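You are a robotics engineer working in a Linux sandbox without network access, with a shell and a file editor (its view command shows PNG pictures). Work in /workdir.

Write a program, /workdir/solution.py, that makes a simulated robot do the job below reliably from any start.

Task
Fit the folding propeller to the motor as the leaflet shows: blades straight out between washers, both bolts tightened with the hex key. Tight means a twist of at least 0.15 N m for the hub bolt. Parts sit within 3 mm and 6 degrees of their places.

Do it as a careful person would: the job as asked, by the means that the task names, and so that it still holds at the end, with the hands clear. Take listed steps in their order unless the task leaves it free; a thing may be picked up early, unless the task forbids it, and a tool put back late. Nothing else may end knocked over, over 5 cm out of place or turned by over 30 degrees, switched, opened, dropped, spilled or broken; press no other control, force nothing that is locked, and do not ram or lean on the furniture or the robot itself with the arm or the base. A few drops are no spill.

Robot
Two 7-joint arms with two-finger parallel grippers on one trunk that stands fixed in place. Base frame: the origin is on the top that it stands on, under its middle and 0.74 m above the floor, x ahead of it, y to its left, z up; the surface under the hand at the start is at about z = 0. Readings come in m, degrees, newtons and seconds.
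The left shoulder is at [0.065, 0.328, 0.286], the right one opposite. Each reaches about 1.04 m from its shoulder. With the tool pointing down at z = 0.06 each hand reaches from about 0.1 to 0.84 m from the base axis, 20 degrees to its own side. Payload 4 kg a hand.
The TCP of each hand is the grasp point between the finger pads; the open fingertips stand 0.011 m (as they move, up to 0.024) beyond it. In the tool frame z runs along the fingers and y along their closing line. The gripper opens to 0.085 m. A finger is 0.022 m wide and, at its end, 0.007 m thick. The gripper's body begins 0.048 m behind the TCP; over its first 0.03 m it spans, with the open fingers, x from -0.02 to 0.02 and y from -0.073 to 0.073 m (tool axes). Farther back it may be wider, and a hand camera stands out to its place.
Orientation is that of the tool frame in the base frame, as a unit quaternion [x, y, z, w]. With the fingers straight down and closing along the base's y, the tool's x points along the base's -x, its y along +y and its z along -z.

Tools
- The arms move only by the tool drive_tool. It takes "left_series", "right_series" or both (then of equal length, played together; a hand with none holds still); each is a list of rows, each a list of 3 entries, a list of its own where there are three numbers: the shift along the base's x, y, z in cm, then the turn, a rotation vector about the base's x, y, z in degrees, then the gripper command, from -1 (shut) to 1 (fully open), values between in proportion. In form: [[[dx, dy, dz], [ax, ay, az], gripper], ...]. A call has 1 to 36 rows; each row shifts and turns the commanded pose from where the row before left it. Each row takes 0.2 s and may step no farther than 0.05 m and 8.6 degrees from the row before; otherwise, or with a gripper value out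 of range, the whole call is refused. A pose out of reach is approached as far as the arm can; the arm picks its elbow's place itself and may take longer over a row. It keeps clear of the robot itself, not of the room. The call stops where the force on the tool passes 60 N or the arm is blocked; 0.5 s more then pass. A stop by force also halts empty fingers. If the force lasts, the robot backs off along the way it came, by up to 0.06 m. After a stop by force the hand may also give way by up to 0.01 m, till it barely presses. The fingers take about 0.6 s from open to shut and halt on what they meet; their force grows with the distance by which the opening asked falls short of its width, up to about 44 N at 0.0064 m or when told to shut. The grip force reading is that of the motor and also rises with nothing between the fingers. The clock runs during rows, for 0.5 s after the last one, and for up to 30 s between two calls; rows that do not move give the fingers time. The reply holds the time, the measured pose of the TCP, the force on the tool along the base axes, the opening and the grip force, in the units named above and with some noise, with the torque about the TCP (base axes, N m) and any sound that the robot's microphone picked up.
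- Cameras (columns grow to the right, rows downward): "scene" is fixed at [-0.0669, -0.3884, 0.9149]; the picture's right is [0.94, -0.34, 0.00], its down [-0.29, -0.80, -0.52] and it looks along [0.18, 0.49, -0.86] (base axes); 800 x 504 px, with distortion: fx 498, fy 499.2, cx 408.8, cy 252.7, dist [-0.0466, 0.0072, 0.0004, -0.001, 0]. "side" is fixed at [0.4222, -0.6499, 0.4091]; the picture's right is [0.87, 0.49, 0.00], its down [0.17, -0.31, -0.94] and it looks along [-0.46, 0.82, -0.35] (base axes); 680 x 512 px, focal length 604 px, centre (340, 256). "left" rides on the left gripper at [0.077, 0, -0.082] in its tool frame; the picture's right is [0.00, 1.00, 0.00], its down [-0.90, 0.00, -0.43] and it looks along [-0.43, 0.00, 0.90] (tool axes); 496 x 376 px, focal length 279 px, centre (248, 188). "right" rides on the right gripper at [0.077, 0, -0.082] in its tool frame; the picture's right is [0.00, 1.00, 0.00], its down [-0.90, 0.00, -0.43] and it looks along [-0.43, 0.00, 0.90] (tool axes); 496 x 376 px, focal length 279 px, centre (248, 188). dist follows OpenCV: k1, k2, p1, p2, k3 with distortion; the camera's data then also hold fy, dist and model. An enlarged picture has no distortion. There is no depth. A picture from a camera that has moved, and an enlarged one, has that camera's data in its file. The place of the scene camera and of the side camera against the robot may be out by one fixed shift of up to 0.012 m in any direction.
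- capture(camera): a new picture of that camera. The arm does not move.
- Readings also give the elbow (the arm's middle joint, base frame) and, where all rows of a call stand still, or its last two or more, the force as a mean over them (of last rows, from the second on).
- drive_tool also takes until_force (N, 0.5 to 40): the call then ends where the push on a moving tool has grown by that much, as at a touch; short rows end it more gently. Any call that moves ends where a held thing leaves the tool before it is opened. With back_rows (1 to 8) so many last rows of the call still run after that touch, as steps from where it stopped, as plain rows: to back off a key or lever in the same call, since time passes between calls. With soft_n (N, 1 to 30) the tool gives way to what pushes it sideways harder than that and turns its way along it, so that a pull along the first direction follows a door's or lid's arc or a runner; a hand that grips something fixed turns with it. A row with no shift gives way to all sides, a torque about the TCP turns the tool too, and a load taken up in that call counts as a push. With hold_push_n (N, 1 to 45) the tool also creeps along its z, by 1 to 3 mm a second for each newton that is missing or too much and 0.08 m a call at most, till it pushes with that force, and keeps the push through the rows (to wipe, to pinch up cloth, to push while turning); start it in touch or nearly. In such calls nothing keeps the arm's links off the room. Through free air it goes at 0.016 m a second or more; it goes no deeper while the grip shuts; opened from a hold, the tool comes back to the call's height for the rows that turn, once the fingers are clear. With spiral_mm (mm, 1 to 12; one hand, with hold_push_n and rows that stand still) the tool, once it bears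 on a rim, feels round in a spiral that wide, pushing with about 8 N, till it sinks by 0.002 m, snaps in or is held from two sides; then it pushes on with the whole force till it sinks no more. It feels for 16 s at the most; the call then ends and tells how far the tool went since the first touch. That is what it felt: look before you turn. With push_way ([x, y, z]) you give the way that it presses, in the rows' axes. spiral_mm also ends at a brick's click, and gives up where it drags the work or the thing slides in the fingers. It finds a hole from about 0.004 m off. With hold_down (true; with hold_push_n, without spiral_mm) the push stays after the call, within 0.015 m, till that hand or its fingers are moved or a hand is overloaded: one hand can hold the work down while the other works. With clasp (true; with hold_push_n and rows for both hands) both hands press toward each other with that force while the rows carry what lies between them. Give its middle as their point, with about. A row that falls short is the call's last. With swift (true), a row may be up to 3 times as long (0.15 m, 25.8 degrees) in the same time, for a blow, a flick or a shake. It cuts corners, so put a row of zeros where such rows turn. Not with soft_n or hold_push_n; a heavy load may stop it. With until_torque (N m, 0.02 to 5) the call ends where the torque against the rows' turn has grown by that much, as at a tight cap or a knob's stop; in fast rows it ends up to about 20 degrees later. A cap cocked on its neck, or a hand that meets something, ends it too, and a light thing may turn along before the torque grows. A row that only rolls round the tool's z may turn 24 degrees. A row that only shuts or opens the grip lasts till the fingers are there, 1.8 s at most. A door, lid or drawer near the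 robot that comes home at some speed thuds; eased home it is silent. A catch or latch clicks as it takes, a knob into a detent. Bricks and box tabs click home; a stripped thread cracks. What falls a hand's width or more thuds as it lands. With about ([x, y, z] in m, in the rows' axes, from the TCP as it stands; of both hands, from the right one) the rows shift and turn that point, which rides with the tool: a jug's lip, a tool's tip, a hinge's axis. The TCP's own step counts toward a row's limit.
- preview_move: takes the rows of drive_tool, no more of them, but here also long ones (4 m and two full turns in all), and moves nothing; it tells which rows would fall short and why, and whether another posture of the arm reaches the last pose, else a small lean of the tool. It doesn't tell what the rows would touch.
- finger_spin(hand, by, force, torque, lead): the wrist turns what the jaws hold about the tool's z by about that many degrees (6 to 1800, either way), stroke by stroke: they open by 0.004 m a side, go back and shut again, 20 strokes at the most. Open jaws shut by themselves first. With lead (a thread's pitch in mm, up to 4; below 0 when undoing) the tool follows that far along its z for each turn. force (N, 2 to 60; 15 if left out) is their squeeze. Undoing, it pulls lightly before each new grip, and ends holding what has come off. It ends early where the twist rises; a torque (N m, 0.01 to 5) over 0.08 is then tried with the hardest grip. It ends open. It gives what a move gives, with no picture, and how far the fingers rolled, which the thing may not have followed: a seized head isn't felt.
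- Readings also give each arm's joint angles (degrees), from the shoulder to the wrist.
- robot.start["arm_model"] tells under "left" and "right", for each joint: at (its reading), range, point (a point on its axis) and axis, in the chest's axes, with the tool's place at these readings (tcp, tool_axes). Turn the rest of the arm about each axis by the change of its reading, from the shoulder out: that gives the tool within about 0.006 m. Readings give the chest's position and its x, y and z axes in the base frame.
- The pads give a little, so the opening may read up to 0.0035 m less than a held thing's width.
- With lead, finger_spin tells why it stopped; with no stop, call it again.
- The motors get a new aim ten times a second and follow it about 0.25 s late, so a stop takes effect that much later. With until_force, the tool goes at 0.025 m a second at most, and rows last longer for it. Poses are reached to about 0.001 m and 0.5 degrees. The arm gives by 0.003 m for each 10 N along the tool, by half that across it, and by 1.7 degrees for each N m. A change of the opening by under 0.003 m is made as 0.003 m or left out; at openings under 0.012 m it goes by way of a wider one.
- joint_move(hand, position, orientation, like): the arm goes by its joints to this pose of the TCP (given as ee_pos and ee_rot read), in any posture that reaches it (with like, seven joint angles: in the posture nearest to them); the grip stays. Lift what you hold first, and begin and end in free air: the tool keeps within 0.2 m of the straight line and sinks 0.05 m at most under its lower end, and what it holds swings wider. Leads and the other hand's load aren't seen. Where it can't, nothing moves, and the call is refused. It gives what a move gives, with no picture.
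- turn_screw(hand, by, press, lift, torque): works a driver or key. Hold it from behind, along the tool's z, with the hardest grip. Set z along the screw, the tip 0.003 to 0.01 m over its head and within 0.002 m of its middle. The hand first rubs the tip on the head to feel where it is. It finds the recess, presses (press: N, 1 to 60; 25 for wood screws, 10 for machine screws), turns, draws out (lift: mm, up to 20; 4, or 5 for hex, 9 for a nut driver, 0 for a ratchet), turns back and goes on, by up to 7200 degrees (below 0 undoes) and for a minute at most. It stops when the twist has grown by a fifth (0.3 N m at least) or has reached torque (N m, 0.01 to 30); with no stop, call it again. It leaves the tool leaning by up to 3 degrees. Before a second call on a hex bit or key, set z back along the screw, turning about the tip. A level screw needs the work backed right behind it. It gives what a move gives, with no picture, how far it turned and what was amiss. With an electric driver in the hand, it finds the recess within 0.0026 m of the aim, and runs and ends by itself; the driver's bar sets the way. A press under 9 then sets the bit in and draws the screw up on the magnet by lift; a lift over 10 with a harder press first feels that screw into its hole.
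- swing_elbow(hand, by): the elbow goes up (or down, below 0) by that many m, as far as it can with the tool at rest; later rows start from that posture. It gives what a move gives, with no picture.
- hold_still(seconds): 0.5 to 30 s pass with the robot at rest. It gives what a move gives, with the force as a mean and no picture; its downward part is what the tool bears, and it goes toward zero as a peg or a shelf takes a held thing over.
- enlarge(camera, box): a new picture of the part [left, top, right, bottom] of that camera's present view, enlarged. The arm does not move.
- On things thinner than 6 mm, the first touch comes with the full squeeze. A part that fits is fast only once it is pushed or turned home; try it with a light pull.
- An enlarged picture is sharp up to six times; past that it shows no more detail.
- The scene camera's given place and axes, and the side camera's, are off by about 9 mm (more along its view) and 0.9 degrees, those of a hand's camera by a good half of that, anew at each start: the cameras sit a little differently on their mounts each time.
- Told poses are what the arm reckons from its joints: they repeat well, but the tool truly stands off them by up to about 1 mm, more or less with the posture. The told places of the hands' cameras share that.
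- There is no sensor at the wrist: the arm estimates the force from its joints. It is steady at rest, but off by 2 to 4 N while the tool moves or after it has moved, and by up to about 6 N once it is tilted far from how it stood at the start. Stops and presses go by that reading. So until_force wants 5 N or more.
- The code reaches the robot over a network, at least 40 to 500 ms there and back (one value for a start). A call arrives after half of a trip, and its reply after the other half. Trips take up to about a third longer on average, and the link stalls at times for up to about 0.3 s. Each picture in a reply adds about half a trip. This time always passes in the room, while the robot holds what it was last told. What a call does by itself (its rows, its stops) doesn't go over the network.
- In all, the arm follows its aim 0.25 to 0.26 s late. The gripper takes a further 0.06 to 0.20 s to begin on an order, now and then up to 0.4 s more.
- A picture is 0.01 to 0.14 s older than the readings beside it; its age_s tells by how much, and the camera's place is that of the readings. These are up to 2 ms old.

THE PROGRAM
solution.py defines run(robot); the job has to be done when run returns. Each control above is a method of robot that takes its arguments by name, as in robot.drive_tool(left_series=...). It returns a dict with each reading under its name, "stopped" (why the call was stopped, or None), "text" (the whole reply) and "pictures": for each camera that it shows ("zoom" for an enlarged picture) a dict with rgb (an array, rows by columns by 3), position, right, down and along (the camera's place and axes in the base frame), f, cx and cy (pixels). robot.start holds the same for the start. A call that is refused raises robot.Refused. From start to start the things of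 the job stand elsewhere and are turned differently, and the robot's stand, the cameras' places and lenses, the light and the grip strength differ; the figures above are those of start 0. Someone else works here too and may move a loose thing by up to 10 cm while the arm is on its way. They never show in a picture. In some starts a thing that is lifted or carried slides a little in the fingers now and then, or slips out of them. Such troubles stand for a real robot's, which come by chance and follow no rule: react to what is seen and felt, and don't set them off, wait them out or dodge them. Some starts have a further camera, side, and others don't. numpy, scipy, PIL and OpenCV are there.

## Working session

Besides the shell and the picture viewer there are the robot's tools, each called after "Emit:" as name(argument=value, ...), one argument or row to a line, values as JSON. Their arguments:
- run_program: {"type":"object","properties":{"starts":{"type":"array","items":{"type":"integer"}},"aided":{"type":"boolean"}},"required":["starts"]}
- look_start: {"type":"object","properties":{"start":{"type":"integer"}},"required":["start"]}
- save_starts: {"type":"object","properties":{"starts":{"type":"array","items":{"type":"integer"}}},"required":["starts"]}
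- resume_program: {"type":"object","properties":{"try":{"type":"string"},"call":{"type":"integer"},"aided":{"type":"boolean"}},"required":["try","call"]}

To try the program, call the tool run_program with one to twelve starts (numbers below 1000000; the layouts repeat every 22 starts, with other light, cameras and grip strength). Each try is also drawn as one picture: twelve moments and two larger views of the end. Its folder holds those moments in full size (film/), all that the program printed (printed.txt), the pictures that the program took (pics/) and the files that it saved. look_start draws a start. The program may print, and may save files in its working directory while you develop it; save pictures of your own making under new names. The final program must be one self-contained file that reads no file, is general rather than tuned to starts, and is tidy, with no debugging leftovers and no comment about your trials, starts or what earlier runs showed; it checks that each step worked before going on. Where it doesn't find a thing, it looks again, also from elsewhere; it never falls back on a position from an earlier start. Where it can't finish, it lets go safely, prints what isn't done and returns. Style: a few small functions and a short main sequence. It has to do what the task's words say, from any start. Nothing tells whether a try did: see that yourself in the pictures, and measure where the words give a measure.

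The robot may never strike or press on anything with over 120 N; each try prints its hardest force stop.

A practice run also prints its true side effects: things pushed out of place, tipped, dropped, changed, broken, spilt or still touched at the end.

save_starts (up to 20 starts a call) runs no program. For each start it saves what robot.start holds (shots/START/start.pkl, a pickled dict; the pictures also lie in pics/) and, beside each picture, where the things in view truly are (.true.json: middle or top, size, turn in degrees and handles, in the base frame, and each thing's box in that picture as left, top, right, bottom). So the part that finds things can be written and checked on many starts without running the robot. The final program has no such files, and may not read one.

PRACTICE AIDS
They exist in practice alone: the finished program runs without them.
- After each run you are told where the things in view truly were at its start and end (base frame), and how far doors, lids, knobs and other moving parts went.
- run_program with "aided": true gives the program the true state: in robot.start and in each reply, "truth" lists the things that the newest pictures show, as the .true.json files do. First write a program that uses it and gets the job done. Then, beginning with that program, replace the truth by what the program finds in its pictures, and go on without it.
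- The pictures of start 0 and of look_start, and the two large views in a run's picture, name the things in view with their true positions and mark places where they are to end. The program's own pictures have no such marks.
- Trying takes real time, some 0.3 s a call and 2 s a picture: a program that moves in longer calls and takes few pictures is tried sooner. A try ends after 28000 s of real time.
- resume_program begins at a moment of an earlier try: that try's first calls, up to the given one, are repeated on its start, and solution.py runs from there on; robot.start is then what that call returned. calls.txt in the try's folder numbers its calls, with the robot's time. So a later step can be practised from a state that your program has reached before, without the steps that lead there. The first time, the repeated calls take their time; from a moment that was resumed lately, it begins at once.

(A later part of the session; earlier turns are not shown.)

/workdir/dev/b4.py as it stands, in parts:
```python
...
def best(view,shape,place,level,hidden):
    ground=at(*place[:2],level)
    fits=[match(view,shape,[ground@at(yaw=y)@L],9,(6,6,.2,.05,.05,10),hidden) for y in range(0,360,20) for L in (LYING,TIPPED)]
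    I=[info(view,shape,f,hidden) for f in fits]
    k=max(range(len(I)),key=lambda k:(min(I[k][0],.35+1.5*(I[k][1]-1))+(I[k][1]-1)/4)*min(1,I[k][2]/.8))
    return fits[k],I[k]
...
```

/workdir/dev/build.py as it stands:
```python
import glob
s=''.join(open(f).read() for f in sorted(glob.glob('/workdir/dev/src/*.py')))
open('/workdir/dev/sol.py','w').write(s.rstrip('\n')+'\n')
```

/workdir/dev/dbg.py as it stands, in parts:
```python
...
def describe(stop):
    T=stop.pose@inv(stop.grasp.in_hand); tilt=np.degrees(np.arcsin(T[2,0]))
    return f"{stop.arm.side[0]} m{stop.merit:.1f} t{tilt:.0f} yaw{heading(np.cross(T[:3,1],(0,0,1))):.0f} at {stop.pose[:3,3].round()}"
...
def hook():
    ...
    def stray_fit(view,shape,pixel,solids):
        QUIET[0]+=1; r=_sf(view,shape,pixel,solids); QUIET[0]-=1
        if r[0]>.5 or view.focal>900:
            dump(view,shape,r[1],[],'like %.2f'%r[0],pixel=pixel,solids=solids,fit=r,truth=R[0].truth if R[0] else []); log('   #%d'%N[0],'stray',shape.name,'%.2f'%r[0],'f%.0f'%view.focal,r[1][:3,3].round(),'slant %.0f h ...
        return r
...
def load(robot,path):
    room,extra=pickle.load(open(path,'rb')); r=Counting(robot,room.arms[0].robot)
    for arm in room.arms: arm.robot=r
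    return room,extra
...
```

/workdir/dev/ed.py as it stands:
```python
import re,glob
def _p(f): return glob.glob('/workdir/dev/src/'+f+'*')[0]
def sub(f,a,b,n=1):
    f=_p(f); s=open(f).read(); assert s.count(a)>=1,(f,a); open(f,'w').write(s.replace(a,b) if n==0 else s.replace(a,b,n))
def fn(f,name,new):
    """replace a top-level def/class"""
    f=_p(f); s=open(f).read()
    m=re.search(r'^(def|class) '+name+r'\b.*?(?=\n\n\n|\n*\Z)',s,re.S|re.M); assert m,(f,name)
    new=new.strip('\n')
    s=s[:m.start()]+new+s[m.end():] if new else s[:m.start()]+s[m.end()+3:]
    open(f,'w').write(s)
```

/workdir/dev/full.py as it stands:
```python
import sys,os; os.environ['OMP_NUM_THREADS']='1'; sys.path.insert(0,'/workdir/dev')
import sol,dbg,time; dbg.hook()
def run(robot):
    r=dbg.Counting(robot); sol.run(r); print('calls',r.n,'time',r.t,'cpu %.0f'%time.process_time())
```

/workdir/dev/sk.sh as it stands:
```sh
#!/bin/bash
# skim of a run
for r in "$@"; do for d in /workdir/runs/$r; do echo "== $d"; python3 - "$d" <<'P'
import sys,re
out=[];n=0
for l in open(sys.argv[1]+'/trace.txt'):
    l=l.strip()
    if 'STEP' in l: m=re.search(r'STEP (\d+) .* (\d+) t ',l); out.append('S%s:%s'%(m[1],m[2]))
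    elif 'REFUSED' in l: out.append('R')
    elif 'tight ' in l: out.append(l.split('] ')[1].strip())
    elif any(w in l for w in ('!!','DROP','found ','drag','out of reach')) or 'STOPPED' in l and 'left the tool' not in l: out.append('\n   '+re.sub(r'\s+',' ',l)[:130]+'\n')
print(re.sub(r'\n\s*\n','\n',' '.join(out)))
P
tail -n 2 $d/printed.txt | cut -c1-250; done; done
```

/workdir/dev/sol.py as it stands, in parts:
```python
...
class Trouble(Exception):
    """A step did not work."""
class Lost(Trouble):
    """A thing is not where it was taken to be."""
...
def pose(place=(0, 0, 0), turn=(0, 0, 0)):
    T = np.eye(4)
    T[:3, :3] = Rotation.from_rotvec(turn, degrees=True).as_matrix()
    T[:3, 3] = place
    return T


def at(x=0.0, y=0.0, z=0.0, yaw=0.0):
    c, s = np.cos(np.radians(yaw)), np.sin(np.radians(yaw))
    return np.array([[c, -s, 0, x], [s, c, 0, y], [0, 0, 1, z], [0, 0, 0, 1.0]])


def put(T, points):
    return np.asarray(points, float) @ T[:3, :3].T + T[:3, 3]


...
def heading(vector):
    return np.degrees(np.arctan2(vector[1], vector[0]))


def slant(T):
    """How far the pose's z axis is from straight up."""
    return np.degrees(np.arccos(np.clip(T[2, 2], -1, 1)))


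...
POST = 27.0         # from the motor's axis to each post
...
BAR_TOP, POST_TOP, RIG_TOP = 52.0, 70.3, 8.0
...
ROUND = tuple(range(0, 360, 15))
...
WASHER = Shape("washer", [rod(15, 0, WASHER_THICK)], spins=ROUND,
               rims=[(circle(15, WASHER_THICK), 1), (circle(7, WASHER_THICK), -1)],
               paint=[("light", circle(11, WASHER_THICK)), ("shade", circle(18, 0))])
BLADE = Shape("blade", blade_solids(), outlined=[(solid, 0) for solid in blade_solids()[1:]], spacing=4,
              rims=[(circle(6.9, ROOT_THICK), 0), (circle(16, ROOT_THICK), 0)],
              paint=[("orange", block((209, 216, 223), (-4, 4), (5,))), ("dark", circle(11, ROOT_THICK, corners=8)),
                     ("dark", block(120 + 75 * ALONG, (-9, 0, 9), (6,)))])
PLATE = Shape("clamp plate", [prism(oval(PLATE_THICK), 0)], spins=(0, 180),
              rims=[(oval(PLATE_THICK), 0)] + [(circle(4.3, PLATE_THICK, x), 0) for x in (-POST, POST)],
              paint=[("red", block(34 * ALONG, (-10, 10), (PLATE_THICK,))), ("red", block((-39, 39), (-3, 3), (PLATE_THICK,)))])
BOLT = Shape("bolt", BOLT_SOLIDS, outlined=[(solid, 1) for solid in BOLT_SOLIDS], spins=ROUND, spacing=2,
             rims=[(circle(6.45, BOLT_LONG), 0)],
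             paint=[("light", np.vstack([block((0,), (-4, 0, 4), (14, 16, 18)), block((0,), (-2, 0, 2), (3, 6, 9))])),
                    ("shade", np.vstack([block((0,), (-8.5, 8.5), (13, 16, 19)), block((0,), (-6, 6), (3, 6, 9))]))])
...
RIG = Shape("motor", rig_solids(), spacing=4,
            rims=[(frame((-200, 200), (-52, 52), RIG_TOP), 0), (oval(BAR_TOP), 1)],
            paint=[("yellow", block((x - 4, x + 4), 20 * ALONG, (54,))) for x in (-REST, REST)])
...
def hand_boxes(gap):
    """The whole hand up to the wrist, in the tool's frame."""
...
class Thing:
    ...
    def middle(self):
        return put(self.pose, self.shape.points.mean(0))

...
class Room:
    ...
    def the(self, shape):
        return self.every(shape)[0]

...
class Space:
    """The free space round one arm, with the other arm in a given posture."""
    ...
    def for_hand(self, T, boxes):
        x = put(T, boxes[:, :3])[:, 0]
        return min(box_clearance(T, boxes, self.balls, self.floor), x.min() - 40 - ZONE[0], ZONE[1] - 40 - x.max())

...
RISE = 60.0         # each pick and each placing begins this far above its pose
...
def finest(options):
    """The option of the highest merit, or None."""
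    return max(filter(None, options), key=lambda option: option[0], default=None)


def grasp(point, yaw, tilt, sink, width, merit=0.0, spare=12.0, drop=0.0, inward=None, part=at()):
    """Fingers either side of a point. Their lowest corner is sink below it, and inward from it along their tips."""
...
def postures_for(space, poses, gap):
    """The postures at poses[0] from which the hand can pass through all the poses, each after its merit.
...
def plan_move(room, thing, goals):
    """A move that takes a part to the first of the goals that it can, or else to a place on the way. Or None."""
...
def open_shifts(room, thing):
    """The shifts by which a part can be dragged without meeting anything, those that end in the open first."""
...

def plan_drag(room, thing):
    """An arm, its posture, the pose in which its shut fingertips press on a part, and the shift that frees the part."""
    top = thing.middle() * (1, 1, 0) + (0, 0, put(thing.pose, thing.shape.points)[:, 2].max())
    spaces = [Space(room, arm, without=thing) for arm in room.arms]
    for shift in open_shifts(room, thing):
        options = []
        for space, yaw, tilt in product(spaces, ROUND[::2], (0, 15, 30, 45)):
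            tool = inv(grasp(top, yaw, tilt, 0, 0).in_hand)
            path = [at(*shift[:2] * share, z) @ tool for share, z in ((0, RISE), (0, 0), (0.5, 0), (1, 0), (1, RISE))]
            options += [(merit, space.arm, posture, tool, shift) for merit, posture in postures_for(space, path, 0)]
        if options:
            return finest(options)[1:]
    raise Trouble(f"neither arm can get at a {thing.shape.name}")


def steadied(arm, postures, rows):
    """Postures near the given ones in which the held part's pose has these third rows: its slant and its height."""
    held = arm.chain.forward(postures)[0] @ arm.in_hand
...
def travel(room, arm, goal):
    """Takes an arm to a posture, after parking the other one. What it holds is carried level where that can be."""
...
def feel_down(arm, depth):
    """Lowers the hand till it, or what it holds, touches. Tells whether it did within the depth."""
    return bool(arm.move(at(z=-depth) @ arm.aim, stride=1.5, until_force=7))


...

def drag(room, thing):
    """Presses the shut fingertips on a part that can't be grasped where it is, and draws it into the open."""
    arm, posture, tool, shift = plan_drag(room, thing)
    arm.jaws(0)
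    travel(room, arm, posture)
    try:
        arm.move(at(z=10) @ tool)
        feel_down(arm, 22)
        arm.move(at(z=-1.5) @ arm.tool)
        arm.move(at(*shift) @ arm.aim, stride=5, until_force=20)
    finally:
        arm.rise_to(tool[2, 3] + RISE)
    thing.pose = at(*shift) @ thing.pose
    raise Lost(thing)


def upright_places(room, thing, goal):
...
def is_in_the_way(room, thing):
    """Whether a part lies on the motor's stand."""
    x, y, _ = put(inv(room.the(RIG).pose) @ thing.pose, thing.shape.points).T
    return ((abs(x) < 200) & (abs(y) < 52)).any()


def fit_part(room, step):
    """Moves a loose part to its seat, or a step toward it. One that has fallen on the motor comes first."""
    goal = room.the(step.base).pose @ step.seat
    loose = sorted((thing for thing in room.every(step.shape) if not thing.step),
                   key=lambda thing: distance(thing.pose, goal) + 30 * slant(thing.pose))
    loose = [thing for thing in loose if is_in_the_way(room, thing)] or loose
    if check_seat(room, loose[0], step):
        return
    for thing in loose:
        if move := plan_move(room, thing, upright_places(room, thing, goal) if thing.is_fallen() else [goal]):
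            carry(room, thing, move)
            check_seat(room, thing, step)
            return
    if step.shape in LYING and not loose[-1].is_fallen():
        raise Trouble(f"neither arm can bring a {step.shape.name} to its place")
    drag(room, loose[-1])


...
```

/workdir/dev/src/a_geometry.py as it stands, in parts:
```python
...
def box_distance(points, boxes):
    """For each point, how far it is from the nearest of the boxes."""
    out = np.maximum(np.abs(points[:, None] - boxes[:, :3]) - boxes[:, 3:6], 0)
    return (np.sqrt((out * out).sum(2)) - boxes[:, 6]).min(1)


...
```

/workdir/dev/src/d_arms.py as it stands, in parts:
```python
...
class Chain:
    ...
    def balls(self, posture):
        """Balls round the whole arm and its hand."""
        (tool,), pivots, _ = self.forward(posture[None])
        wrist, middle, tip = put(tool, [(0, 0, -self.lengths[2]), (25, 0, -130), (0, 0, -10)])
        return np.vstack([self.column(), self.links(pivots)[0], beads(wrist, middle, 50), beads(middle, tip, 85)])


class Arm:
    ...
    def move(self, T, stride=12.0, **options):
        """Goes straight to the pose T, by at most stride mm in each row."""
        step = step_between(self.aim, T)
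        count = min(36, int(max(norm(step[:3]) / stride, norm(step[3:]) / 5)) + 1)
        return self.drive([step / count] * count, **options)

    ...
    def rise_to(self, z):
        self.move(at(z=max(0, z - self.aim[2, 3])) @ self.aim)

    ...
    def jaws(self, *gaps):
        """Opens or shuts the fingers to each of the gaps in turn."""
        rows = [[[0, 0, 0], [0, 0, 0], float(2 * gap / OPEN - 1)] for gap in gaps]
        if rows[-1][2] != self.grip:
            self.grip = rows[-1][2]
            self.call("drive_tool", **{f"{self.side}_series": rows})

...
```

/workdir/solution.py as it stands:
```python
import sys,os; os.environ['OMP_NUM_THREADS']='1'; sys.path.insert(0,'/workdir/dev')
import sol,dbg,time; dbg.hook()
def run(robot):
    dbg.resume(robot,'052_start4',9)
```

```bash
cd /workdir/dev; cat > o1.py <<'E'
import sys,pickle,time
import sol,dbg
from sol import *
room,_=pickle.load(open(sys.argv[1],'rb'))
rig=room.the(RIG)
for t in room.things:
    if t.shape in (WASHER,BLADE,BOLT,PLATE): print(t.shape.name,t.step,put(inv(rig.pose),t.middle()).round(),'slant %.0f'%slant(t.pose),sol.is_in_the_way(room,t))
for t in room.things:
    if t.shape is WASHER and not t.step and sol.is_in_the_way(room,t):
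        t0=time.time()
        goal=rig.pose@at(POST,0,BAR_TOP)
        m=plan_move(room,t,[goal]); print('move',m and (dbg.describe(m.first),dbg.describe(m.second)),time.time()-t0)
        print('shifts',len(open_shifts(room,t)))
        try: d=plan_drag(room,t); print('drag',d[0].side,d[3],180-slant(d[2]))
        except Trouble as e: print(e)
        print(time.time()-t0)
E
for f in 052_start4/state_1 052_start4/state_2 052_start4/state_3 055_start4/state_12; do echo $f; python3 o1.py ../runs/$f.pkl; done; ./sk.sh 052_start4 | head -30
```

```text
052_start4/state_1
blade None [-485.    6.    6.] slant 0 False
blade None [-328.   69.    6.] slant 0 False
clamp plate None [-25. -89.   4.] slant 0 False
washer None [374. -54.  16.] slant 0 False
washer None [ 374. -101.   16.] slant 0 False
washer None [ 324. -100.   16.] slant 0 False
bolt None [374. -10.  17.] slant 0 False
bolt None [324. -10.  17.] slant 0 False
washer None [153.  12.  10.] slant 0 True
move None 2.7659831047058105
shifts 26
drag left [42.43 42.43  0.  ] 45.0
3.711196184158325
052_start4/state_2
blade None [-485.    6.    6.] slant 0 False
blade None [-328.   69.    6.] slant 0 False
clamp plate None [-25. -89.   4.] slant 0 False
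washer None [374. -54.  16.] slant 0 False
washer None [ 374. -101.   16.] slant 0 False
washer 1 [27.  0. 53.] slant 0 True
bolt None [374. -10.  17.] slant 0 False
bolt None [324. -10.  17.] slant 0 False
washer None [153.  12.  10.] slant 0 True
move None 2.3151698112487793
shifts 26
drag left [42.43 42.43  0.  ] 45.0
3.2818732261657715
052_start4/state_3
blade None [-485.    6.    6.] slant 0 False
blade None [-328.   69.    6.] slant 0 False
clamp plate None [-25. -89.   4.] slant 0 False
washer None [ 374. -101.   16.] slant 0 False
washer 1 [27.  0. 53.] slant 0 True
bolt None [374. -10.  17.] slant 0 False
bolt None [324. -10.  17.] slant 0 False
washer None [153.  12.  10.] slant 0 True
washer None [124.  84.   1.] slant 0 False
move None 3.3007724285125732
shifts 26
drag left [42.43 42.43  0.  ] 45.0
4.386624336242676
055_start4/state_12
clamp plate None [-24. -89.   4.] slant 0 False
washer None [ 375. -101.   16.] slant 0 False
washer 1 [28.  0. 53.] slant 0 True
bolt None [375. -11.  17.] slant 0 False
bolt None [325. -10.  17.] slant 0 False
washer None [154.  12.  10.] slant 0 True
washer 2 [-27.   0.  53.] slant 0 True
blade 3 [121.   0.  60.] slant 0 True
blade 4 [-121.    0.   60.] slant 0 True
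move None 3.1069536209106445
shifts 32
neither arm can get at a washer
16.331595182418823
== /workdir/runs/052_start4
S0:1 
   [57] DROP washer [ 155. -289. 92.] [0. 0. 0.]
   [57] !! in set_down : a washer is lost
   [62] found [ 167. -404. 10.] slant 0 TRUE-seen [ 0. -0.4 -1.2] yaw -50.0 tilt 0.0
 S1:1 S2:2 
   [101] DROP washer [ 214. -374. 96.] [1. 3. 0.]
   [101] !! in travel : a washer is lost
   [106] found [ 239. -375. 1.] slant 0 TRUE-seen [ 0.6 -0. -0.2] yaw 53.0 tilt 180.0
 S3:2 
   [122] !! in pick : a washer is lost
   [127] found [ 249. -376. 1.] slant 0
 S4:2 
   [136] !! in pick : a washer is lost
   [141] found [ 244. -372. 1.] slant 0
 S5:2 S6:3 
   [173] DROP blade [ 155. -283. 86.] [0. 0. 0.]
   [173] !! in set_down : a blade is lost
   [192] found [ 170. -376. 56.] slant 6
 S7:3 S8:4 
   [239] DROP blade [ 106. -135. 115.] [ 29. -89. -0.]
   [239] !! in travel : a blade is lost
   [263] found [ 153. -103. 57.] slant 4
 S9:4 
   [267] !! in pick : a blade is lost
   [288] found [ 153. -103. 57.] slant 4
 S10:4 
   [292] !! in pick : a blade is lost
   [313] found [ 152. -103. 57.] slant 4
 S11:4 
```

```bash
cd /workdir/dev; cp -r src src_bak6; cat > /tmp/e.py <<'E'
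from ed import *
fn('f','plan_drag','''def plan_drag(room, thing):
    """An arm, its posture, the pose in which its shut fingertips press on a part, and the shift that frees the part.

    The hand goes in by the way on which it comes out, so that it can reach under a blade.
    """
    top = thing.middle() * (1, 1, 0) + (0, 0, put(thing.pose, thing.shape.points)[:, 2].max())
    spaces = [Space(room, arm, without=thing) for arm in room.arms]
    for shift in open_shifts(room, thing):
        options = []
        for space, yaw, tilt in product(spaces, ROUND[::2], (0, 15, 30, 45, 55)):
            tool = inv(grasp(top, yaw, tilt, 0, 0).in_hand)
            path = [at(*shift[:2] * share, z) @ tool for share, z in ((1, RISE), (1, 25), (1, 0), (0.5, 0), (0, 6), (0, 0))]
            options += [(merit, space.arm, posture, tool, shift) for merit, posture in postures_for(space, path, 0)]
        if options:
            return finest(options)[1:]
    raise Trouble(f"neither arm can get at a {thing.shape.name}")
''')
fn('h','drag','''def drag(room, thing):
    """Presses the shut fingertips on a part that can't be grasped where it is, and draws it into the open."""
    arm, posture, tool, shift = plan_drag(room, thing)
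    outside = at(*shift[:2], 6) @ tool
    arm.jaws(0)
    travel(room, arm, posture)
    arm.move(outside)
    if not arm.move(at(z=6) @ tool, stride=5, until_force=12):
        feel_down(arm, 18)
        arm.move(at(z=-1.5) @ arm.tool)
        arm.move(at(*shift) @ arm.aim, stride=5, until_force=20)
    arm.move(outside)
    arm.rise_to(tool[2, 3] + RISE)
    thing.pose = at(*shift) @ thing.pose
    raise Lost(thing)
''')
sub('h','''    loose = [thing for thing in loose if is_in_the_way(room, thing)] or loose
''','''    loose = [thing for thing in loose if is_in_the_way(room, thing) and room.setbacks < 8] or loose
''')
E
python3 /tmp/e.py 2>&1 || (cp /tmp/e.py ./e_tmp.py; python3 e_tmp.py); python3 build.py; for f in 052_start4/state_1 055_start4/state_12 052_start0/state_1 052_start0/state_3; do echo $f; python3 o1.py ../runs/$f.pkl | grep -v -e False -e blade; done
```

```text
Traceback (most recent call last):
  File "/tmp/e.py", line 1, in <module>
    from ed import *
ModuleNotFoundError: No module named 'ed'
052_start4/state_1
washer None [153.  12.  10.] slant 0 True
move None 2.4543981552124023
shifts 26
drag left [ 0. 60.  0.] 45.0
4.756763219833374
055_start4/state_12
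washer 1 [28.  0. 53.] slant 0 True
washer None [154.  12.  10.] slant 0 True
washer 2 [-27.   0.  53.] slant 0 True
move None 2.303039312362671
shifts 32
neither arm can get at a washer
15.692567586898804
052_start0/state_1
washer None [12. 21. 50.] slant 23 True
move None 0.884648323059082
shifts 29
drag right [-42.43 -42.43   0.  ] 45.0
1.677732229232788
052_start0/state_3
washer 1 [26. -0. 53.] slant 0 True
washer None [12. 22. 50.] slant 23 True
washer None [-125.  -37.   10.] slant 0 True
move None 0.897371768951416
shifts 29
drag right [-42.43 -42.43   0.  ] 45.0
1.7396495342254639
move ('r m-4.8 t25 yaw-135 at [193. 124.   9.]', 'r m-4.9 t25 yaw-90 at [156. 276.  55.]') 0.06383037567138672
shifts 29
drag right [55.43 22.96  0.  ] 0.0
2.455479621887207
```

```bash
cd /workdir/dev; cat > o2.py <<'E'
import sys,pickle,time
import sol,dbg
from sol import *
room,_=pickle.load(open(sys.argv[1],'rb'))
rig=room.the(RIG); print(rig.pose[:3,3],heading(rig.pose[:,0]))
thing=[t for t in room.things if t.shape is WASHER and not t.step and sol.is_in_the_way(room,t)][0]
top = thing.middle() * (1, 1, 0) + (0, 0, put(thing.pose, thing.shape.points)[:, 2].max())
print(top)
for arm in room.arms:
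  space=Space(room,arm,without=thing)
  for tilt in (30,45,55,60,65):
    row=[]
    for yaw in ROUND[::2]:
        tool = inv(grasp(top, yaw, tilt, 0, 0).in_hand)
        c=space.for_hand(tool,hand_boxes(0))
        row.append('%d%s'%(c,'*' if postures_for(space,[tool],0) else ''))
    print(arm.side,tilt,row)
E
python3 o2.py ../runs/055_start4/state_12.pkl
```

```text
[ 154.95 -249.5     0.01] -89.99633181884012
[ 166.86 -403.58   11.42]
left 30 ['0', '0', '0', '-9', '-44', '-88', '-48', '-3', '0', '0', '0', '0']
left 45 ['0', '0', '0', '-14', '-42', '-86', '-30', '-3', '0', '0', '0', '0']
left 55 ['-42', '-39', '0', '-14', '-48', '-86', '-41', '-3', '0', '-5', '0', '0']
left 60 ['-51', '-63', '-1', '-14', '-48', '-87', '-42', '-3', '0', '-8', '0', '0']
left 65 ['-53', '-52', '-24', '-19', '-48', '-85', '-46', '-3', '0', '-8', '0', '0']
right 30 ['0', '0', '0', '-9', '-44', '-88', '-24', '-3', '0', '0', '0', '0']
right 45 ['0', '0', '0', '-14', '-42', '-86', '-30', '-3', '0', '0', '0', '0']
right 55 ['-42', '-39', '0', '-14', '-48', '-86', '-41', '-3', '0', '-5', '0', '0']
right 60 ['-51', '-63', '-1', '-14', '-48', '-87', '-42', '-3', '0', '-8', '0', '0']
right 65 ['-53', '-52', '-24', '-19', '-48', '-85', '-46', '-3', '0', '-8', '0', '0']
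```

```bash
cd /workdir/dev; cat >> o2.py <<'E'
space=Space(room,room.arms[0],without=thing)
for yaw,tilt in ((0,30),(0,45),(60,45),(60,55),(300,55),(330,45)):
    T=inv(grasp(top, yaw, tilt, 0, 0).in_hand)
    d=box_distance(put(inv(T),space.balls[:,:3]),hand_boxes(0))-space.balls[:,3]
    print(yaw,tilt,space.for_hand(T,hand_boxes(0)),d.min(),put(inv(rig.pose),space.balls[d.argmin(),:3]))
E
python3 o2.py ../runs/055_start4/state_12.pkl | tail -6; sed -n '/^def box_distance/,/^$/p;/^def bounds/,/^$/p' src/a_geometry.py
```

```text
0 30 0.0 0.0 [169.    17.09  54.  ]
0 45 0.0 0.0 [169.    26.    52.69]
60 45 0.0 0.0 [81.22  9.82 65.66]
60 55 0.0 0.0 [68.3  -7.2  61.56]
300 55 0.0 0.0 [169.     9.66  25.09]
330 45 0.0 0.0 [169.    12.63  25.09]
def bounds(solids, rounding=0.0):
    """Rows of middle, half size and corner radius of the box round each solid."""
    return np.array([[*(s.max(0) + s.min(0)) / 2, *np.ptp(s, axis=0) / 2, rounding] for s in solids])

def box_distance(points, boxes):
    """For each point, how far it is from the nearest of the boxes."""
    out = np.maximum(np.abs(points[:, None] - boxes[:, :3]) - boxes[:, 3:6], 0)
    return (np.sqrt((out * out).sum(2)) - boxes[:, 6]).min(1)
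```

```bash
cd /workdir/dev; cat > e_tmp.py <<'E'
from ed import *
fn('f','plan_drag','''def plan_drag(room, thing):
    """An arm, its posture, the pose in which its shut fingertips press on a part, and the shift that frees the part.

    The hand goes in by the way on which it comes out, so that it can reach under a blade.
    """
    top = thing.middle() * (1, 1, 0) + (0, 0, put(thing.pose, thing.shape.points)[:, 2].max())
    tools = [inv(grasp(top, yaw, tilt, 0, 0).in_hand) for yaw, tilt in product(ROUND, (0, 20, 35, 45, 55))]
    tools += [at(*-13 * tool[:2, 2]) @ tool for tool in tools if thing.shape is WASHER]         # on its near edge
    spaces = [Space(room, arm, without=thing) for arm in room.arms]
    ways = [(space, tool) for space, tool in product(spaces, tools) if postures_for(space, [tool], 0)]
    for shift in open_shifts(room, thing):
        path = np.array([at(*shift[:2] * share, z) for share, z in ((1, RISE), (1, 25), (1, 0), (0.5, 0), (0, 6), (0, 0))])
        if best := finest((merit, space.arm, posture, tool, shift)
                          for space, tool in ways for merit, posture in postures_for(space, path @ tool, 0)):
            return best[1:]
    raise Trouble(f"neither arm can get at a {thing.shape.name}")
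''')
E
python3 e_tmp.py; python3 build.py; for f in 052_start4/state_1 055_start4/state_12 052_start0/state_1; do echo $f; python3 o1.py ../runs/$f.pkl | grep -v -e False -e blade; done
```

```text
052_start4/state_1
washer None [153.  12.  10.] slant 0 True
move None 2.643960952758789
shifts 26
drag left [42.43 42.43  0.  ] 45.0
5.055943727493286
055_start4/state_12
washer 1 [28.  0. 53.] slant 0 True
washer None [154.  12.  10.] slant 0 True
washer 2 [-27.   0.  53.] slant 0 True
move None 2.7197513580322266
shifts 32
neither arm can get at a washer
5.467207193374634
052_start0/state_1
washer None [12. 21. 50.] slant 23 True
move None 0.8859684467315674
shifts 29
drag right [-42.43 -42.43   0.  ] 34.99999999999997
5.160555362701416
```

```bash
cd /workdir; cp dev/full.py solution.py
```

```text
(no output)
```

Emit:
run_program(
  starts=[1,2,3,7,8,9],
  aided=true,
)

```text
start 1: the program ran to its end; ended at 2093 s after 1036 calls; force stops 0; side effects: none; picture: runs/056_start1/film.png
truly, at the start (base frame, m): propeller blade middle [0.184, -0.017, 0.007], turned 163.0 degrees; nylon washer middle [0.245, 0.575, 0.016], turned 90.0 degrees; nylon washer middle [0.198, 0.575, 0.016], turned 90.0 degrees; propeller blade middle [0.203, -0.157, 0.007], turned -12.0 degrees; nylon washer middle [0.245, 0.625, 0.016], turned 90.0 degrees; nylon washer middle [0.198, 0.625, 0.016], turned 90.0 degrees; clamp plate middle [0.262, 0.17, 0.004], turned -158.0 degrees; hub bolt middle [0.137, 0.566, 0.012], turned 32.0 degrees; hub bolt middle [0.158, 0.605, 0.012], turned -40.0 degrees; t-handle hex key middle [0.095, 0.6, 0.066], turned 90.0 degrees; tape measure middle [-0.22, 0.77, 0.033], turned 73.0 degrees
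truly, at the end (base frame, m): propeller blade middle [0.143, 0.113, 0.057], turned -91.0 degrees; nylon washer middle [0.145, 0.222, 0.053], turned -57.0 degrees; nylon washer middle [0.145, 0.277, 0.053], turned 48.0 degrees; propeller blade middle [0.146, 0.386, 0.061], turned 89.0 degrees; nylon washer middle [0.145, 0.222, 0.065], turned -84.0 degrees; nylon washer middle [0.145, 0.276, 0.065], turned 47.0 degrees; clamp plate middle [0.145, 0.25, 0.07], turned -90.0 degrees; hub bolt middle [0.145, 0.223, 0.072], turned -101.0 degrees; hub bolt middle [0.145, 0.277, 0.072], turned -19.0 degrees
Trying again: the hex key has moved.
Trying again: the hex key has moved.
Trying again: the hex key has moved.
Trying again: the hex key has moved.
calls 1036 time 2092.5 cpu 166

start 2: the program ran to its end; ended at 1141 s after 549 calls; force stops 0; side effects: none; picture: runs/056_start2/film.png
truly, at the start (base frame, m): propeller blade middle [0.226, 0.511, 0.007], turned -34.0 degrees; nylon washer middle [0.055, -0.075, 0.016], turned -90.0 degrees; nylon washer middle [0.122, -0.071, 0.012], turned -87.0 degrees; propeller blade middle [0.135, 0.707, 0.007], turned 24.0 degrees; nylon washer middle [0.055, -0.125, 0.016], turned -90.0 degrees; nylon washer middle [0.102, -0.125, 0.016], turned -90.0 degrees; clamp plate middle [0.032, 0.178, 0.004], turned 147.0 degrees; hub bolt middle [0.168, -0.077, 0.012], turned 68.0 degrees; hub bolt middle [0.145, -0.125, 0.015], turned -90.0 degrees; leaflet middle [0.39, 0.186, 0.133], turned -94.0 degrees; t-handle hex key middle [0.205, -0.1, 0.066], turned -90.0 degrees; washer carton middle [0.545, 0.755, 0.035], turned -86.0 degrees
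truly, at the end (base frame, m): propeller blade middle [0.155, 0.113, 0.061], turned -90.0 degrees; nylon washer middle [0.155, 0.223, 0.053], turned -105.0 degrees; nylon washer middle [0.155, 0.277, 0.065], turned 17.0 degrees; propeller blade middle [0.156, 0.386, 0.061], turned 90.0 degrees; nylon washer middle [0.155, 0.223, 0.065], turned 102.0 degrees; nylon washer middle [0.155, 0.277, 0.053], turned 114.0 degrees; clamp plate middle [0.155, 0.25, 0.07], turned 90.0 degrees; hub bolt middle [0.155, 0.277, 0.072], turned -30.0 degrees; hub bolt middle [0.155, 0.223, 0.072], turned 5.0 degrees
Trying again: the washer has moved.
calls 549 time 1140.7 cpu 66

start 3: the program ran to its end; ended at 1680 s after 801 calls; force stops 0; side effects: none; picture: runs/056_start3/film.png
truly, at the start (base frame, m): propeller blade middle [0.262, 0.03, 0.007], turned -13.0 degrees; nylon washer middle [0.055, -0.575, 0.016], turned -90.0 degrees; nylon washer middle [0.102, -0.575, 0.016], turned -90.0 degrees; propeller blade middle [0.245, 0.218, 0.007], turned 47.0 degrees; nylon washer middle [0.055, -0.625, 0.016], turned -90.0 degrees; nylon washer middle [0.102, -0.625, 0.016], turned -90.0 degrees; clamp plate middle [0.056, -0.119, 0.004], turned -58.0 degrees; hub bolt middle [0.145, -0.575, 0.015], turned -90.0 degrees; hub bolt middle [0.164, -0.625, 0.012], turned -15.0 degrees; leaflet middle [0.431, -0.37, 0.133], turned -78.0 degrees; t-handle hex key middle [0.205, -0.6, 0.066], turned -90.0 degrees
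truly, at the end (base frame, m): propeller blade middle [0.154, -0.386, 0.061], turned -90.0 degrees; nylon washer middle [0.155, -0.223, 0.053], turned 60.0 degrees; nylon washer middle [0.155, -0.277, 0.053], turned 43.0 degrees; propeller blade middle [0.155, -0.114, 0.061], turned 90.0 degrees; nylon washer middle [0.155, -0.277, 0.065], turned 30.0 degrees; nylon washer middle [0.155, -0.223, 0.065], turned 101.0 degrees; clamp plate middle [0.155, -0.25, 0.07], turned 90.0 degrees; hub bolt middle [0.155, -0.277, 0.072], turned -59.0 degrees; t-handle hex key middle [0.205, -0.601, 0.066], turned -90.0 degrees
Trying again: the bolt has moved.
Trying again: the bolt has moved.
calls 801 time 1680.5 cpu 165

start 7: the program ran to its end; ended at 1032 s after 454 calls; force stops 0; side effects: none; picture: runs/056_start7/film.png
truly, at the start (base frame, m): propeller blade middle [0.176, -0.504, 0.007], turned -148.0 degrees; nylon washer middle [0.245, 0.075, 0.016], turned 90.0 degrees; nylon washer middle [0.198, 0.075, 0.016], turned 90.0 degrees; propeller blade middle [0.097, -0.687, 0.007], turned -177.0 degrees; nylon washer middle [0.245, 0.125, 0.016], turned 90.0 degrees; nylon washer middle [0.198, 0.125, 0.016], turned 90.0 degrees; clamp plate middle [0.063, -0.21, 0.004], turned -107.0 degrees; hub bolt middle [0.155, 0.075, 0.015], turned 90.0 degrees; hub bolt middle [0.139, 0.126, 0.012], turned 37.0 degrees
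truly, at the end (base frame, m): propeller blade middle [0.145, -0.386, 0.061], turned -90.0 degrees; nylon washer middle [0.145, -0.278, 0.053], turned 92.0 degrees; nylon washer middle [0.145, -0.223, 0.066], turned 127.0 degrees; propeller blade middle [0.145, -0.114, 0.061], turned 90.0 degrees; nylon washer middle [0.145, -0.277, 0.066], turned 13.0 degrees; nylon washer middle [0.145, -0.223, 0.053], turned -103.0 degrees; clamp plate middle [0.145, -0.25, 0.071], turned -90.0 degrees; hub bolt middle [0.145, -0.223, 0.078], turned -105.0 degrees; hub bolt middle [0.185, 0.246, 0.006], turned -159.0 degrees
Trying again: the bolt has moved.
Trying again: the bolt has moved.
Trying again: the bolt has moved.
Trying again: the bolt has moved.
Stopped: it does not work to fit a bolt. Not done: fit a bolt, tighten a bolt, tighten a bolt.
calls 454 time 1032.2 cpu 181

start 8: the program ran to its end; ended at 449 s after 146 calls; force stops 0; side effects: none; picture: runs/056_start8/film.png
truly, at the start (base frame, m): propeller blade middle [0.176, -0.569, 0.007], turned 177.0 degrees; nylon washer middle [0.295, 0.075, 0.016], turned 90.0 degrees; nylon washer middle [0.249, 0.075, 0.016], turned 90.0 degrees; propeller blade middle [0.226, -0.736, 0.007], turned -50.0 degrees; nylon washer middle [0.295, 0.125, 0.016], turned 90.0 degrees; nylon washer middle [0.248, 0.125, 0.016], turned 90.0 degrees; clamp plate middle [0.314, -0.44, 0.004], turned -15.0 degrees; hub bolt middle [0.205, 0.075, 0.015], turned 90.0 degrees; hub bolt middle [0.184, 0.12, 0.012], turned 23.0 degrees
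truly, at the end (base frame, m): propeller blade middle [0.176, -0.569, 0.007], turned 177.0 degrees; nylon washer middle [0.295, 0.075, 0.016], turned 90.0 degrees; nylon washer middle [0.249, 0.075, 0.016], turned 90.0 degrees; propeller blade middle [0.226, -0.736, 0.007], turned -50.0 degrees; nylon washer middle [0.295, 0.125, 0.016], turned 90.0 degrees; nylon washer middle [0.248, 0.125, 0.016], turned 90.0 degrees; clamp plate middle [0.314, -0.44, 0.004], turned -15.0 degrees; hub bolt middle [0.205, 0.075, 0.015], turned 90.0 degrees; hub bolt middle [0.184, 0.12, 0.012], turned 23.0 degrees
Stopped: a blade is nowhere to be seen. Not done: fit a washer, fit a washer, fit a blade, fit a blade, fit a washer, fit a washer, fit a clamp plate, fit a bolt, fit a bolt, put the key in its tube, tighten a bolt, tighten a bolt.
calls 146 time 448.4 cpu 31

start 9: the program ran to its end; ended at 1024 s after 416 calls; force stops 0; side effects: none; picture: runs/056_start9/film.png
truly, at the start (base frame, m): propeller blade middle [0.175, -0.471, 0.007], turned -169.0 degrees; nylon washer middle [0.295, 0.125, 0.016], turned 90.0 degrees; nylon washer middle [0.248, 0.125, 0.016], turned 90.0 degrees; propeller blade middle [0.183, -0.648, 0.007], turned 168.0 degrees; nylon washer middle [0.295, 0.175, 0.016], turned 90.0 degrees; nylon washer middle [0.248, 0.175, 0.016], turned 90.0 degrees; clamp plate middle [0.324, -0.004, 0.004], turned -25.0 degrees; hub bolt middle [0.205, 0.125, 0.015], turned 90.0 degrees; hub bolt middle [0.205, 0.175, 0.015], turned 90.0 degrees; t-handle hex key middle [0.145, 0.15, 0.066], turned 90.0 degrees
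truly, at the end (base frame, m): propeller blade middle [0.194, -0.337, 0.061], turned -90.0 degrees; nylon washer middle [0.195, -0.173, 0.053], turned 165.0 degrees; nylon washer middle [0.195, -0.226, 0.053], turned -133.0 degrees; propeller blade middle [0.196, -0.063, 0.061], turned 90.0 degrees; nylon washer middle [0.196, -0.173, 0.065], turned -96.0 degrees; nylon washer middle [0.195, -0.228, 0.065], turned -90.0 degrees; clamp plate middle [0.195, -0.2, 0.07], turned -90.0 degrees; hub bolt middle [0.195, -0.173, 0.072], turned 147.0 degrees; hub bolt middle [0.195, -0.227, 0.072], turned -149.0 degrees
calls 416 time 1024.3 cpu 41
```

```bash
cd /workdir; dev/sk.sh '056_*' | cut -c1-170
```

```text
== /workdir/runs/056_start1
S0:1 S1:2 S2:3 
   [100] !! in travel : a blade is lost
   [109] found [242. -6. 7.] slant 19 TRUE-seen [ 0.3 0.4 -6.5] yaw 0.1 tilt 168.0
 S3:3 S4:4 
   [134] drag blade left [242. -6. 7.] [ 42. -42. 0.] tilt 35
   [152] !! in fit_part : a blade is lost
   [160] found [284. -49. 6.] slant 0 TRUE-seen [ 0.3 0.9 -5.3] yaw 0.2 tilt 168.0
 S5:4 S6:5 S7:6 S8:7 S9:8 S10:8 S11:8 S12:9 S13:9 R S14:9 
   [439] !! in feel_down : a bolt is lost
 S15:10 
   [451] !! in pick : a hex key is lost
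   [457] found [ 23. 742. 10.] slant 90 TRUE-seen [ 0.5 0.2 -0.8] yaw 0.1 tilt 90.0
 S16:10 
   [484] !! in set_down : a hex key is lost
   [495] found [ 64. 571. 126.] slant 14 TRUE-seen [13. 3.7 2.9] yaw -0.0 tilt 24.0
 S17:10 
   [499] !! in pick : the hex key has moved
 S18:10 
   [501] !! in pick : a hex key is lost
   [507] found [ 66. 571. 126.] slant 13 TRUE-seen [11.2 4.6 2.5] yaw -0.8 tilt 24.0
 S19:10 
   [511] !! in pick : a hex key is lost
   [517] found [ 66. 572. 128.] slant 13 TRUE-seen [11.1 3.5 0.5] yaw -0.4 tilt 24.0
 S20:10 
   [521] !! in pick : the hex key has moved
 S21:10 
   [523] !! in pick : a hex key is lost
   [537] found [ 63. 571. 127.] slant 15 TRUE-seen [18.9 3.5 1.8] yaw -0.2 tilt 24.0
 S22:10 
   [540] !! in pick : the hex key has moved
 S23:10 
   [548] !! in pick : a hex key is lost
   [561] found [ 63. 568. 125.] slant 7 TRUE-seen [16.3 10.4 3.6] yaw 0.3 tilt 25.0
 S24:10 
   [570] !! in pick : a hex key is lost
   [578] found [ 62. 568. 125.] slant 12 TRUE-seen [16.2 5.9 4. ] yaw -1.3 tilt 26.0
 S25:10 
   [582] !! in pick : the hex key has moved
 S26:10 
   [608] !! in set_down : a hex key is lost
   [618] found [-58. 590. 8.] slant 87 TRUE-seen [0.8 0.3 2.8] yaw 0.8 tilt 90.0
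 S27:10 
   [646] !! in set_down : a hex key is lost
   [652] found [ 91. 598. 100.] slant 0 TRUE-seen [2. 0.6 0. ] yaw -0.1 tilt 3.0
 S28:10 S29:10 tight False tight False tight False tight True tight False tight True R
Trying again: the hex key has moved.
calls 1036 time 2092.5 cpu 166
== /workdir/runs/056_start2
S0:1 S1:2 S2:3 S3:4 S4:5 S5:6 
   [178] !! in pick : the washer has moved
 S6:6 S7:7 S8:8 S9:9 S10:9 S11:9 R S12:10 tight True tight True
Trying again: the washer has moved.
calls 549 time 1140.7 cpu 66
== /workdir/runs/056_start3
S0:1 S1:2 S2:3 S3:4 S4:5 
   [151] !! in travel : a washer is lost
   [157] found [ 128. -595. 6.] slant 0 TRUE-seen [-0.1 -0.4 -0. ] yaw -35.0 tilt 0.0
 S5:5 
   [172] !! in travel : a washer is lost
   [179] found [ 182. -745. 1.] slant 0 TRUE-seen [ 1.2 -0.5 -0.2] yaw -78.0 tilt 0.0
 S6:5 S7:6 
   [212] !! in pick : a washer is lost
   [220] found [ 182. -752. 1.] slant 0 TRUE-seen [ 1.3 0.3 -0.2] yaw 87.0 tilt 0.0
 S8:6 S9:7 S10:8 S11:9 
   [304] !! in pick : a bolt is lost
   [314] found [ 157. -639. 11.] slant 90 TRUE-seen [ 0.7 -0.3 -0.4] yaw 87.9 tilt 89.0
 S12:9 
   [325] !! in travel : a bolt is lost
   [331] found [ 123. -771. 6.] slant 90 TRUE-seen [ 1.2 -0.5 -0.5] yaw -78.1 tilt 74.0
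 S13:9 
   [350] !! in travel : a bolt is lost
   [357] found [ 197. -784. 9.] slant 178 TRUE-seen [-0.3 -4.3 -4.5] yaw -12.4 tilt 75.0
 S14:9 
   [357] drag bolt right [ 197. -784. 9.] [-55. -23. 0.] tilt 20
   [367] !! in fit_part : a bolt is lost
   [373] found [ 194. -786. 6.] slant 90 TRUE-seen [ 1.5 0.1 -0.5] yaw 77.6 tilt 74.0
 S15:9 
   [377] !! in pick : the bolt has moved
 S16:9 
   [377] drag bolt right [ 194. -783. 7.] [ -0. -25. 0.] tilt 20
   [387] !! in fit_part : a bolt is lost
   [392] found [ 194. -788. 8.] slant 178 TRUE-seen [ 0.9 -3.8 -3.7] yaw -19.5 tilt 74.0
 S17:9 
   [392] drag bolt right [ 194. -788. 8.] [ 55. -23. 0.] tilt 20
   [401] !! in fit_part : a bolt is lost
   [406] found [ 200. -792. 6.] slant 90 TRUE-seen [ 0.1 -0. -0.5] yaw -81.1 tilt 75.0
 S18:9 
   [412] !! in pick : the bolt has moved
 S19:9 
   [412] drag bolt right [ 200. -790. 9.] [23. 10. 0.] tilt 0
   [422] !! in fit_part : a bolt is lost
   [427] found [ 210. -794. 6.] slant 90 TRUE-seen [ 1.1 -0.3 -0.5] yaw -85.2 tilt 89.0
 S20:9 
   [452] !! in set_down : a bolt is lost
   [457] found [ 144. -625. 17.] slant 0 TRUE-seen [0.6 0.5 0.1] yaw 47.5 tilt 0.0
 S21:9 S22:10 
   [490] !! in pick : a hex key is lost
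   [498] found [ 205. -601. 100.] slant 0 TRUE-seen [-0.1 0.5 0.1] yaw 0.5 tilt 0.0
 S23:10 S24:10 tight False tight False tight True 
   [663] !! in key_round : a bolt is lost
   [685] found [ 155. -277. 80.] slant 0 TRUE-seen [ 0.1 -0.1 0. ] yaw -81.1 tilt 0.0
 S25:9 S26:10 tight True
Trying again: the bolt has moved.
calls 801 time 1680.5 cpu 165
== /workdir/runs/056_start7
S0:1 
   [55] !! in pick : a washer is lost
   [60] found [194. 66. 18.] slant 40 TRUE-seen [ 0.1 -0.6 -3.3] yaw 87.4 tilt 39.0
 S1:1 S2:2 R S3:3 S4:4 S5:5 
   [174] !! in set_down : a washer is lost
   [179] found [ 228. -239. 1.] slant 0 TRUE-seen [-0.7 0.1 -0.2] yaw -33.0 tilt 0.0
 S6:5 S7:6 S8:7 S9:8 S10:9 
   [277] !! in travel : a bolt is lost
   [282] found [148. 219. 6.] slant 90 TRUE-seen [-2.6 0.3 -0.5] yaw -5.9 tilt 74.0
 S11:9 
   [293] !! in pick : a bolt is lost
   [298] found [150. 222. 6.] slant 90 TRUE-seen [ 0.3 0.4 -0.5] yaw 52.8 tilt 74.0
 S12:9 
   [302] !! in pick : a bolt is lost
   [308] found [149. 222. 8.] slant 179 TRUE-seen [ 3.3 1.4 -4.2] yaw -89.6 tilt 74.0
 S13:9 
   [308] drag bolt right [149. 222. 8.] [55. 23. 0.] tilt 20
   [317] !! in fit_part : a bolt is lost
   [322] found [149. 222. 8.] slant 176 TRUE-seen [ 3.6 0.5 -4.3] yaw 89.4 tilt 74.0
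 S14:9 
   [322] drag bolt right [149. 222. 8.] [42. 42. 0.] tilt 20
   [331] !! in fit_part : a bolt is lost
   [336] found [162. 229. 6.] slant 90 TRUE-seen [-1.1 0.2 -0.5] yaw 83.0 tilt 75.0
 S15:9 
   [339] !! in pick : the bolt has moved
 S16:9 
   [339] drag bolt right [158. 229. 8.] [23. 10. 0.] tilt 0
   [348] !! in fit_part : a bolt is lost
   [353] found [168. 231. 6.] slant 90 TRUE-seen [-0.5 0.2 -0.5] yaw 86.3 tilt 75.0
 S17:9 
   [357] !! in pick : the bolt has moved
 S18:9 
   [357] drag bolt right [167. 231. 8.] [23. 10. 0.] tilt 35
   [366] !! in fit_part : a bolt is lost
   [372] found [171. 231. 6.] slant 90 TRUE-seen [ 0.3 0.1 -0.5] yaw 86.2 tilt 75.0
 S19:9 
   [375] !! in pick : the bolt has moved
 S20:9 
   [375] drag bolt right [169. 231. 9.] [18. 18. 0.] tilt 45
   [384] !! in fit_part : a bolt is lost
   [389] found [173. 237. 6.] slant 90 TRUE-seen [-0.1 0.3 -0.5] yaw -71.0 tilt 74.0
 S21:9 
   [398] !! in pick : a bolt is lost
   [403] found [178. 239. 9.] slant 178 TRUE-seen [ 4.4 -0.1 -4.8] yaw -76.6 tilt 74.0
 S22:9 
   [403] drag bolt right [178. 239. 9.] [18. 18. 0.] tilt 35
   [412] !! in fit_part : a bolt is lost
   [417] found [182. 248. 7.] slant 180 TRUE-seen [ 4.2 -1.5 -3.3] yaw 19.3 tilt 74.0
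 S23:9 
   [417] drag bolt right [182. 248. 7.] [60. 0. 0.] tilt 45
   [426] !! in fit_part : a bolt is lost
   [431] found [184. 251. 8.] slant 177 TRUE-seen [ 3. -2.8 -4.2] yaw 48.0 tilt 74.0
 S24:9 
   [431] drag bolt right [184. 251. 8.] [ 10. -23. 0.] tilt 20
   [441] !! in fit_part : a bolt is lost
   [447] found [184. 247. 6.] slant 90 TRUE-seen [-0.4 0.1 -0.5] yaw 46.2 tilt 74.0
 S25:9 
   [450] !! in pick : the bolt has moved

Stopped: it does not work to fit a bolt. Not done: fit a bolt, tighten a bolt, tighten a bolt.
calls 454 time 1032.2 cpu 181
== /workdir/runs/056_start8

   [1] TEXT left hand out of reach, approached as far as the arm can: row 7 (row 7: joint 6 at its end (1 is at the shoulder); short 
   [142] !! in search : a blade is nowhere to be seen

Stopped: a blade is nowhere to be seen. Not done: fit a washer, fit a washer, fit a blade, fit a blade, fit a washer, fit a washer, fit a clamp plate, fit a bolt, fit a b
calls 146 time 448.4 cpu 31
== /workdir/runs/056_start9
S0:1 R 
   [68] !! in feel_down : a washer is lost
 S1:2 S2:3 S3:4 S4:5 S5:6 S6:7 S7:8 S8:9 S9:10 tight True tight True
calls 416 time 1024.3 cpu 41
```

```bash
cd /workdir; grep -v '#' runs/056_start8/trace.txt | cut -c1-330 | head; ls runs/056_start8/pics | wc -l; ls runs/056_start8/pics | head -40 | tr '\n' ' '; ls runs/056_start8/dbg | head -50 | tr '\n' ' '
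```

```text
[1] TEXT left hand out of reach, approached as far as the arm can: row 7 (row 7: joint 6 at its end (1 is at the shoulder); short by 0.011 m and 0.0 degrees)
[69] things [('motor', 195, -250, 21), ('tray', 220, 99, 6), ('hex k', 145, 101, 100), ('blade', 190, -569, 6), ('clamp', 312, -443, 4), ('leafl', -172, -266, 100)]
[73] search blade [219.  99.   6.]
[142] !! in search : a blade is nowhere to be seen
70
000_left.json 000_left.png 000_right.json 000_right.png 000_scene.json 000_scene.png 000_side.json 000_side.png 003_left.json 003_left.png 007_zoom.json 007_zoom.png 008_right.json 008_right.png 011_zoom.json 011_zoom.png 024_left.json 024_left.png 030_left.json 030_left.png 040_right.json 040_right.png 047_right.json 047_right.png 059_left.json 059_left.png 066_left.json 066_left.png 072_left.json 072_left.png 083_right.json 083_right.png 090_right.json 090_right.png 095_right.json 095_right.png 099_zoom.json 099_zoom.png 100_zoom.json 100_zoom.png 001_fingers.jpg 001_fingers.pkl 002_fingers.jpg 002_fingers.pkl 003_tray.jpg 003_tray.pkl 004_washer.jpg 004_washer.pkl 005_washer.jpg 005_washer.pkl 006_washer.jpg 006_washer.pkl 007_washer.jpg 007_washer.pkl 008_bolt.jpg 008_bolt.pkl 009_bolt.jpg 009_bolt.pkl 010_bolt.jpg 010_bolt.pkl 011_bolt.jpg 011_bolt.pkl 012_bolt.jpg 012_bolt.pkl 013_bolt.jpg 013_bolt.pkl 014_fallen.pkl 015_fallen.pkl 016_fallen.pkl 017_fallen.pkl 018_fallen.pkl 019_fallen.pkl 020_fallen.pkl 021_fallen.pkl 022_fallen.pkl 023_fallen.pkl 024_fallen.pkl 025_fallen.pkl 026_fallen.pkl 027_fallen.pkl 
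```

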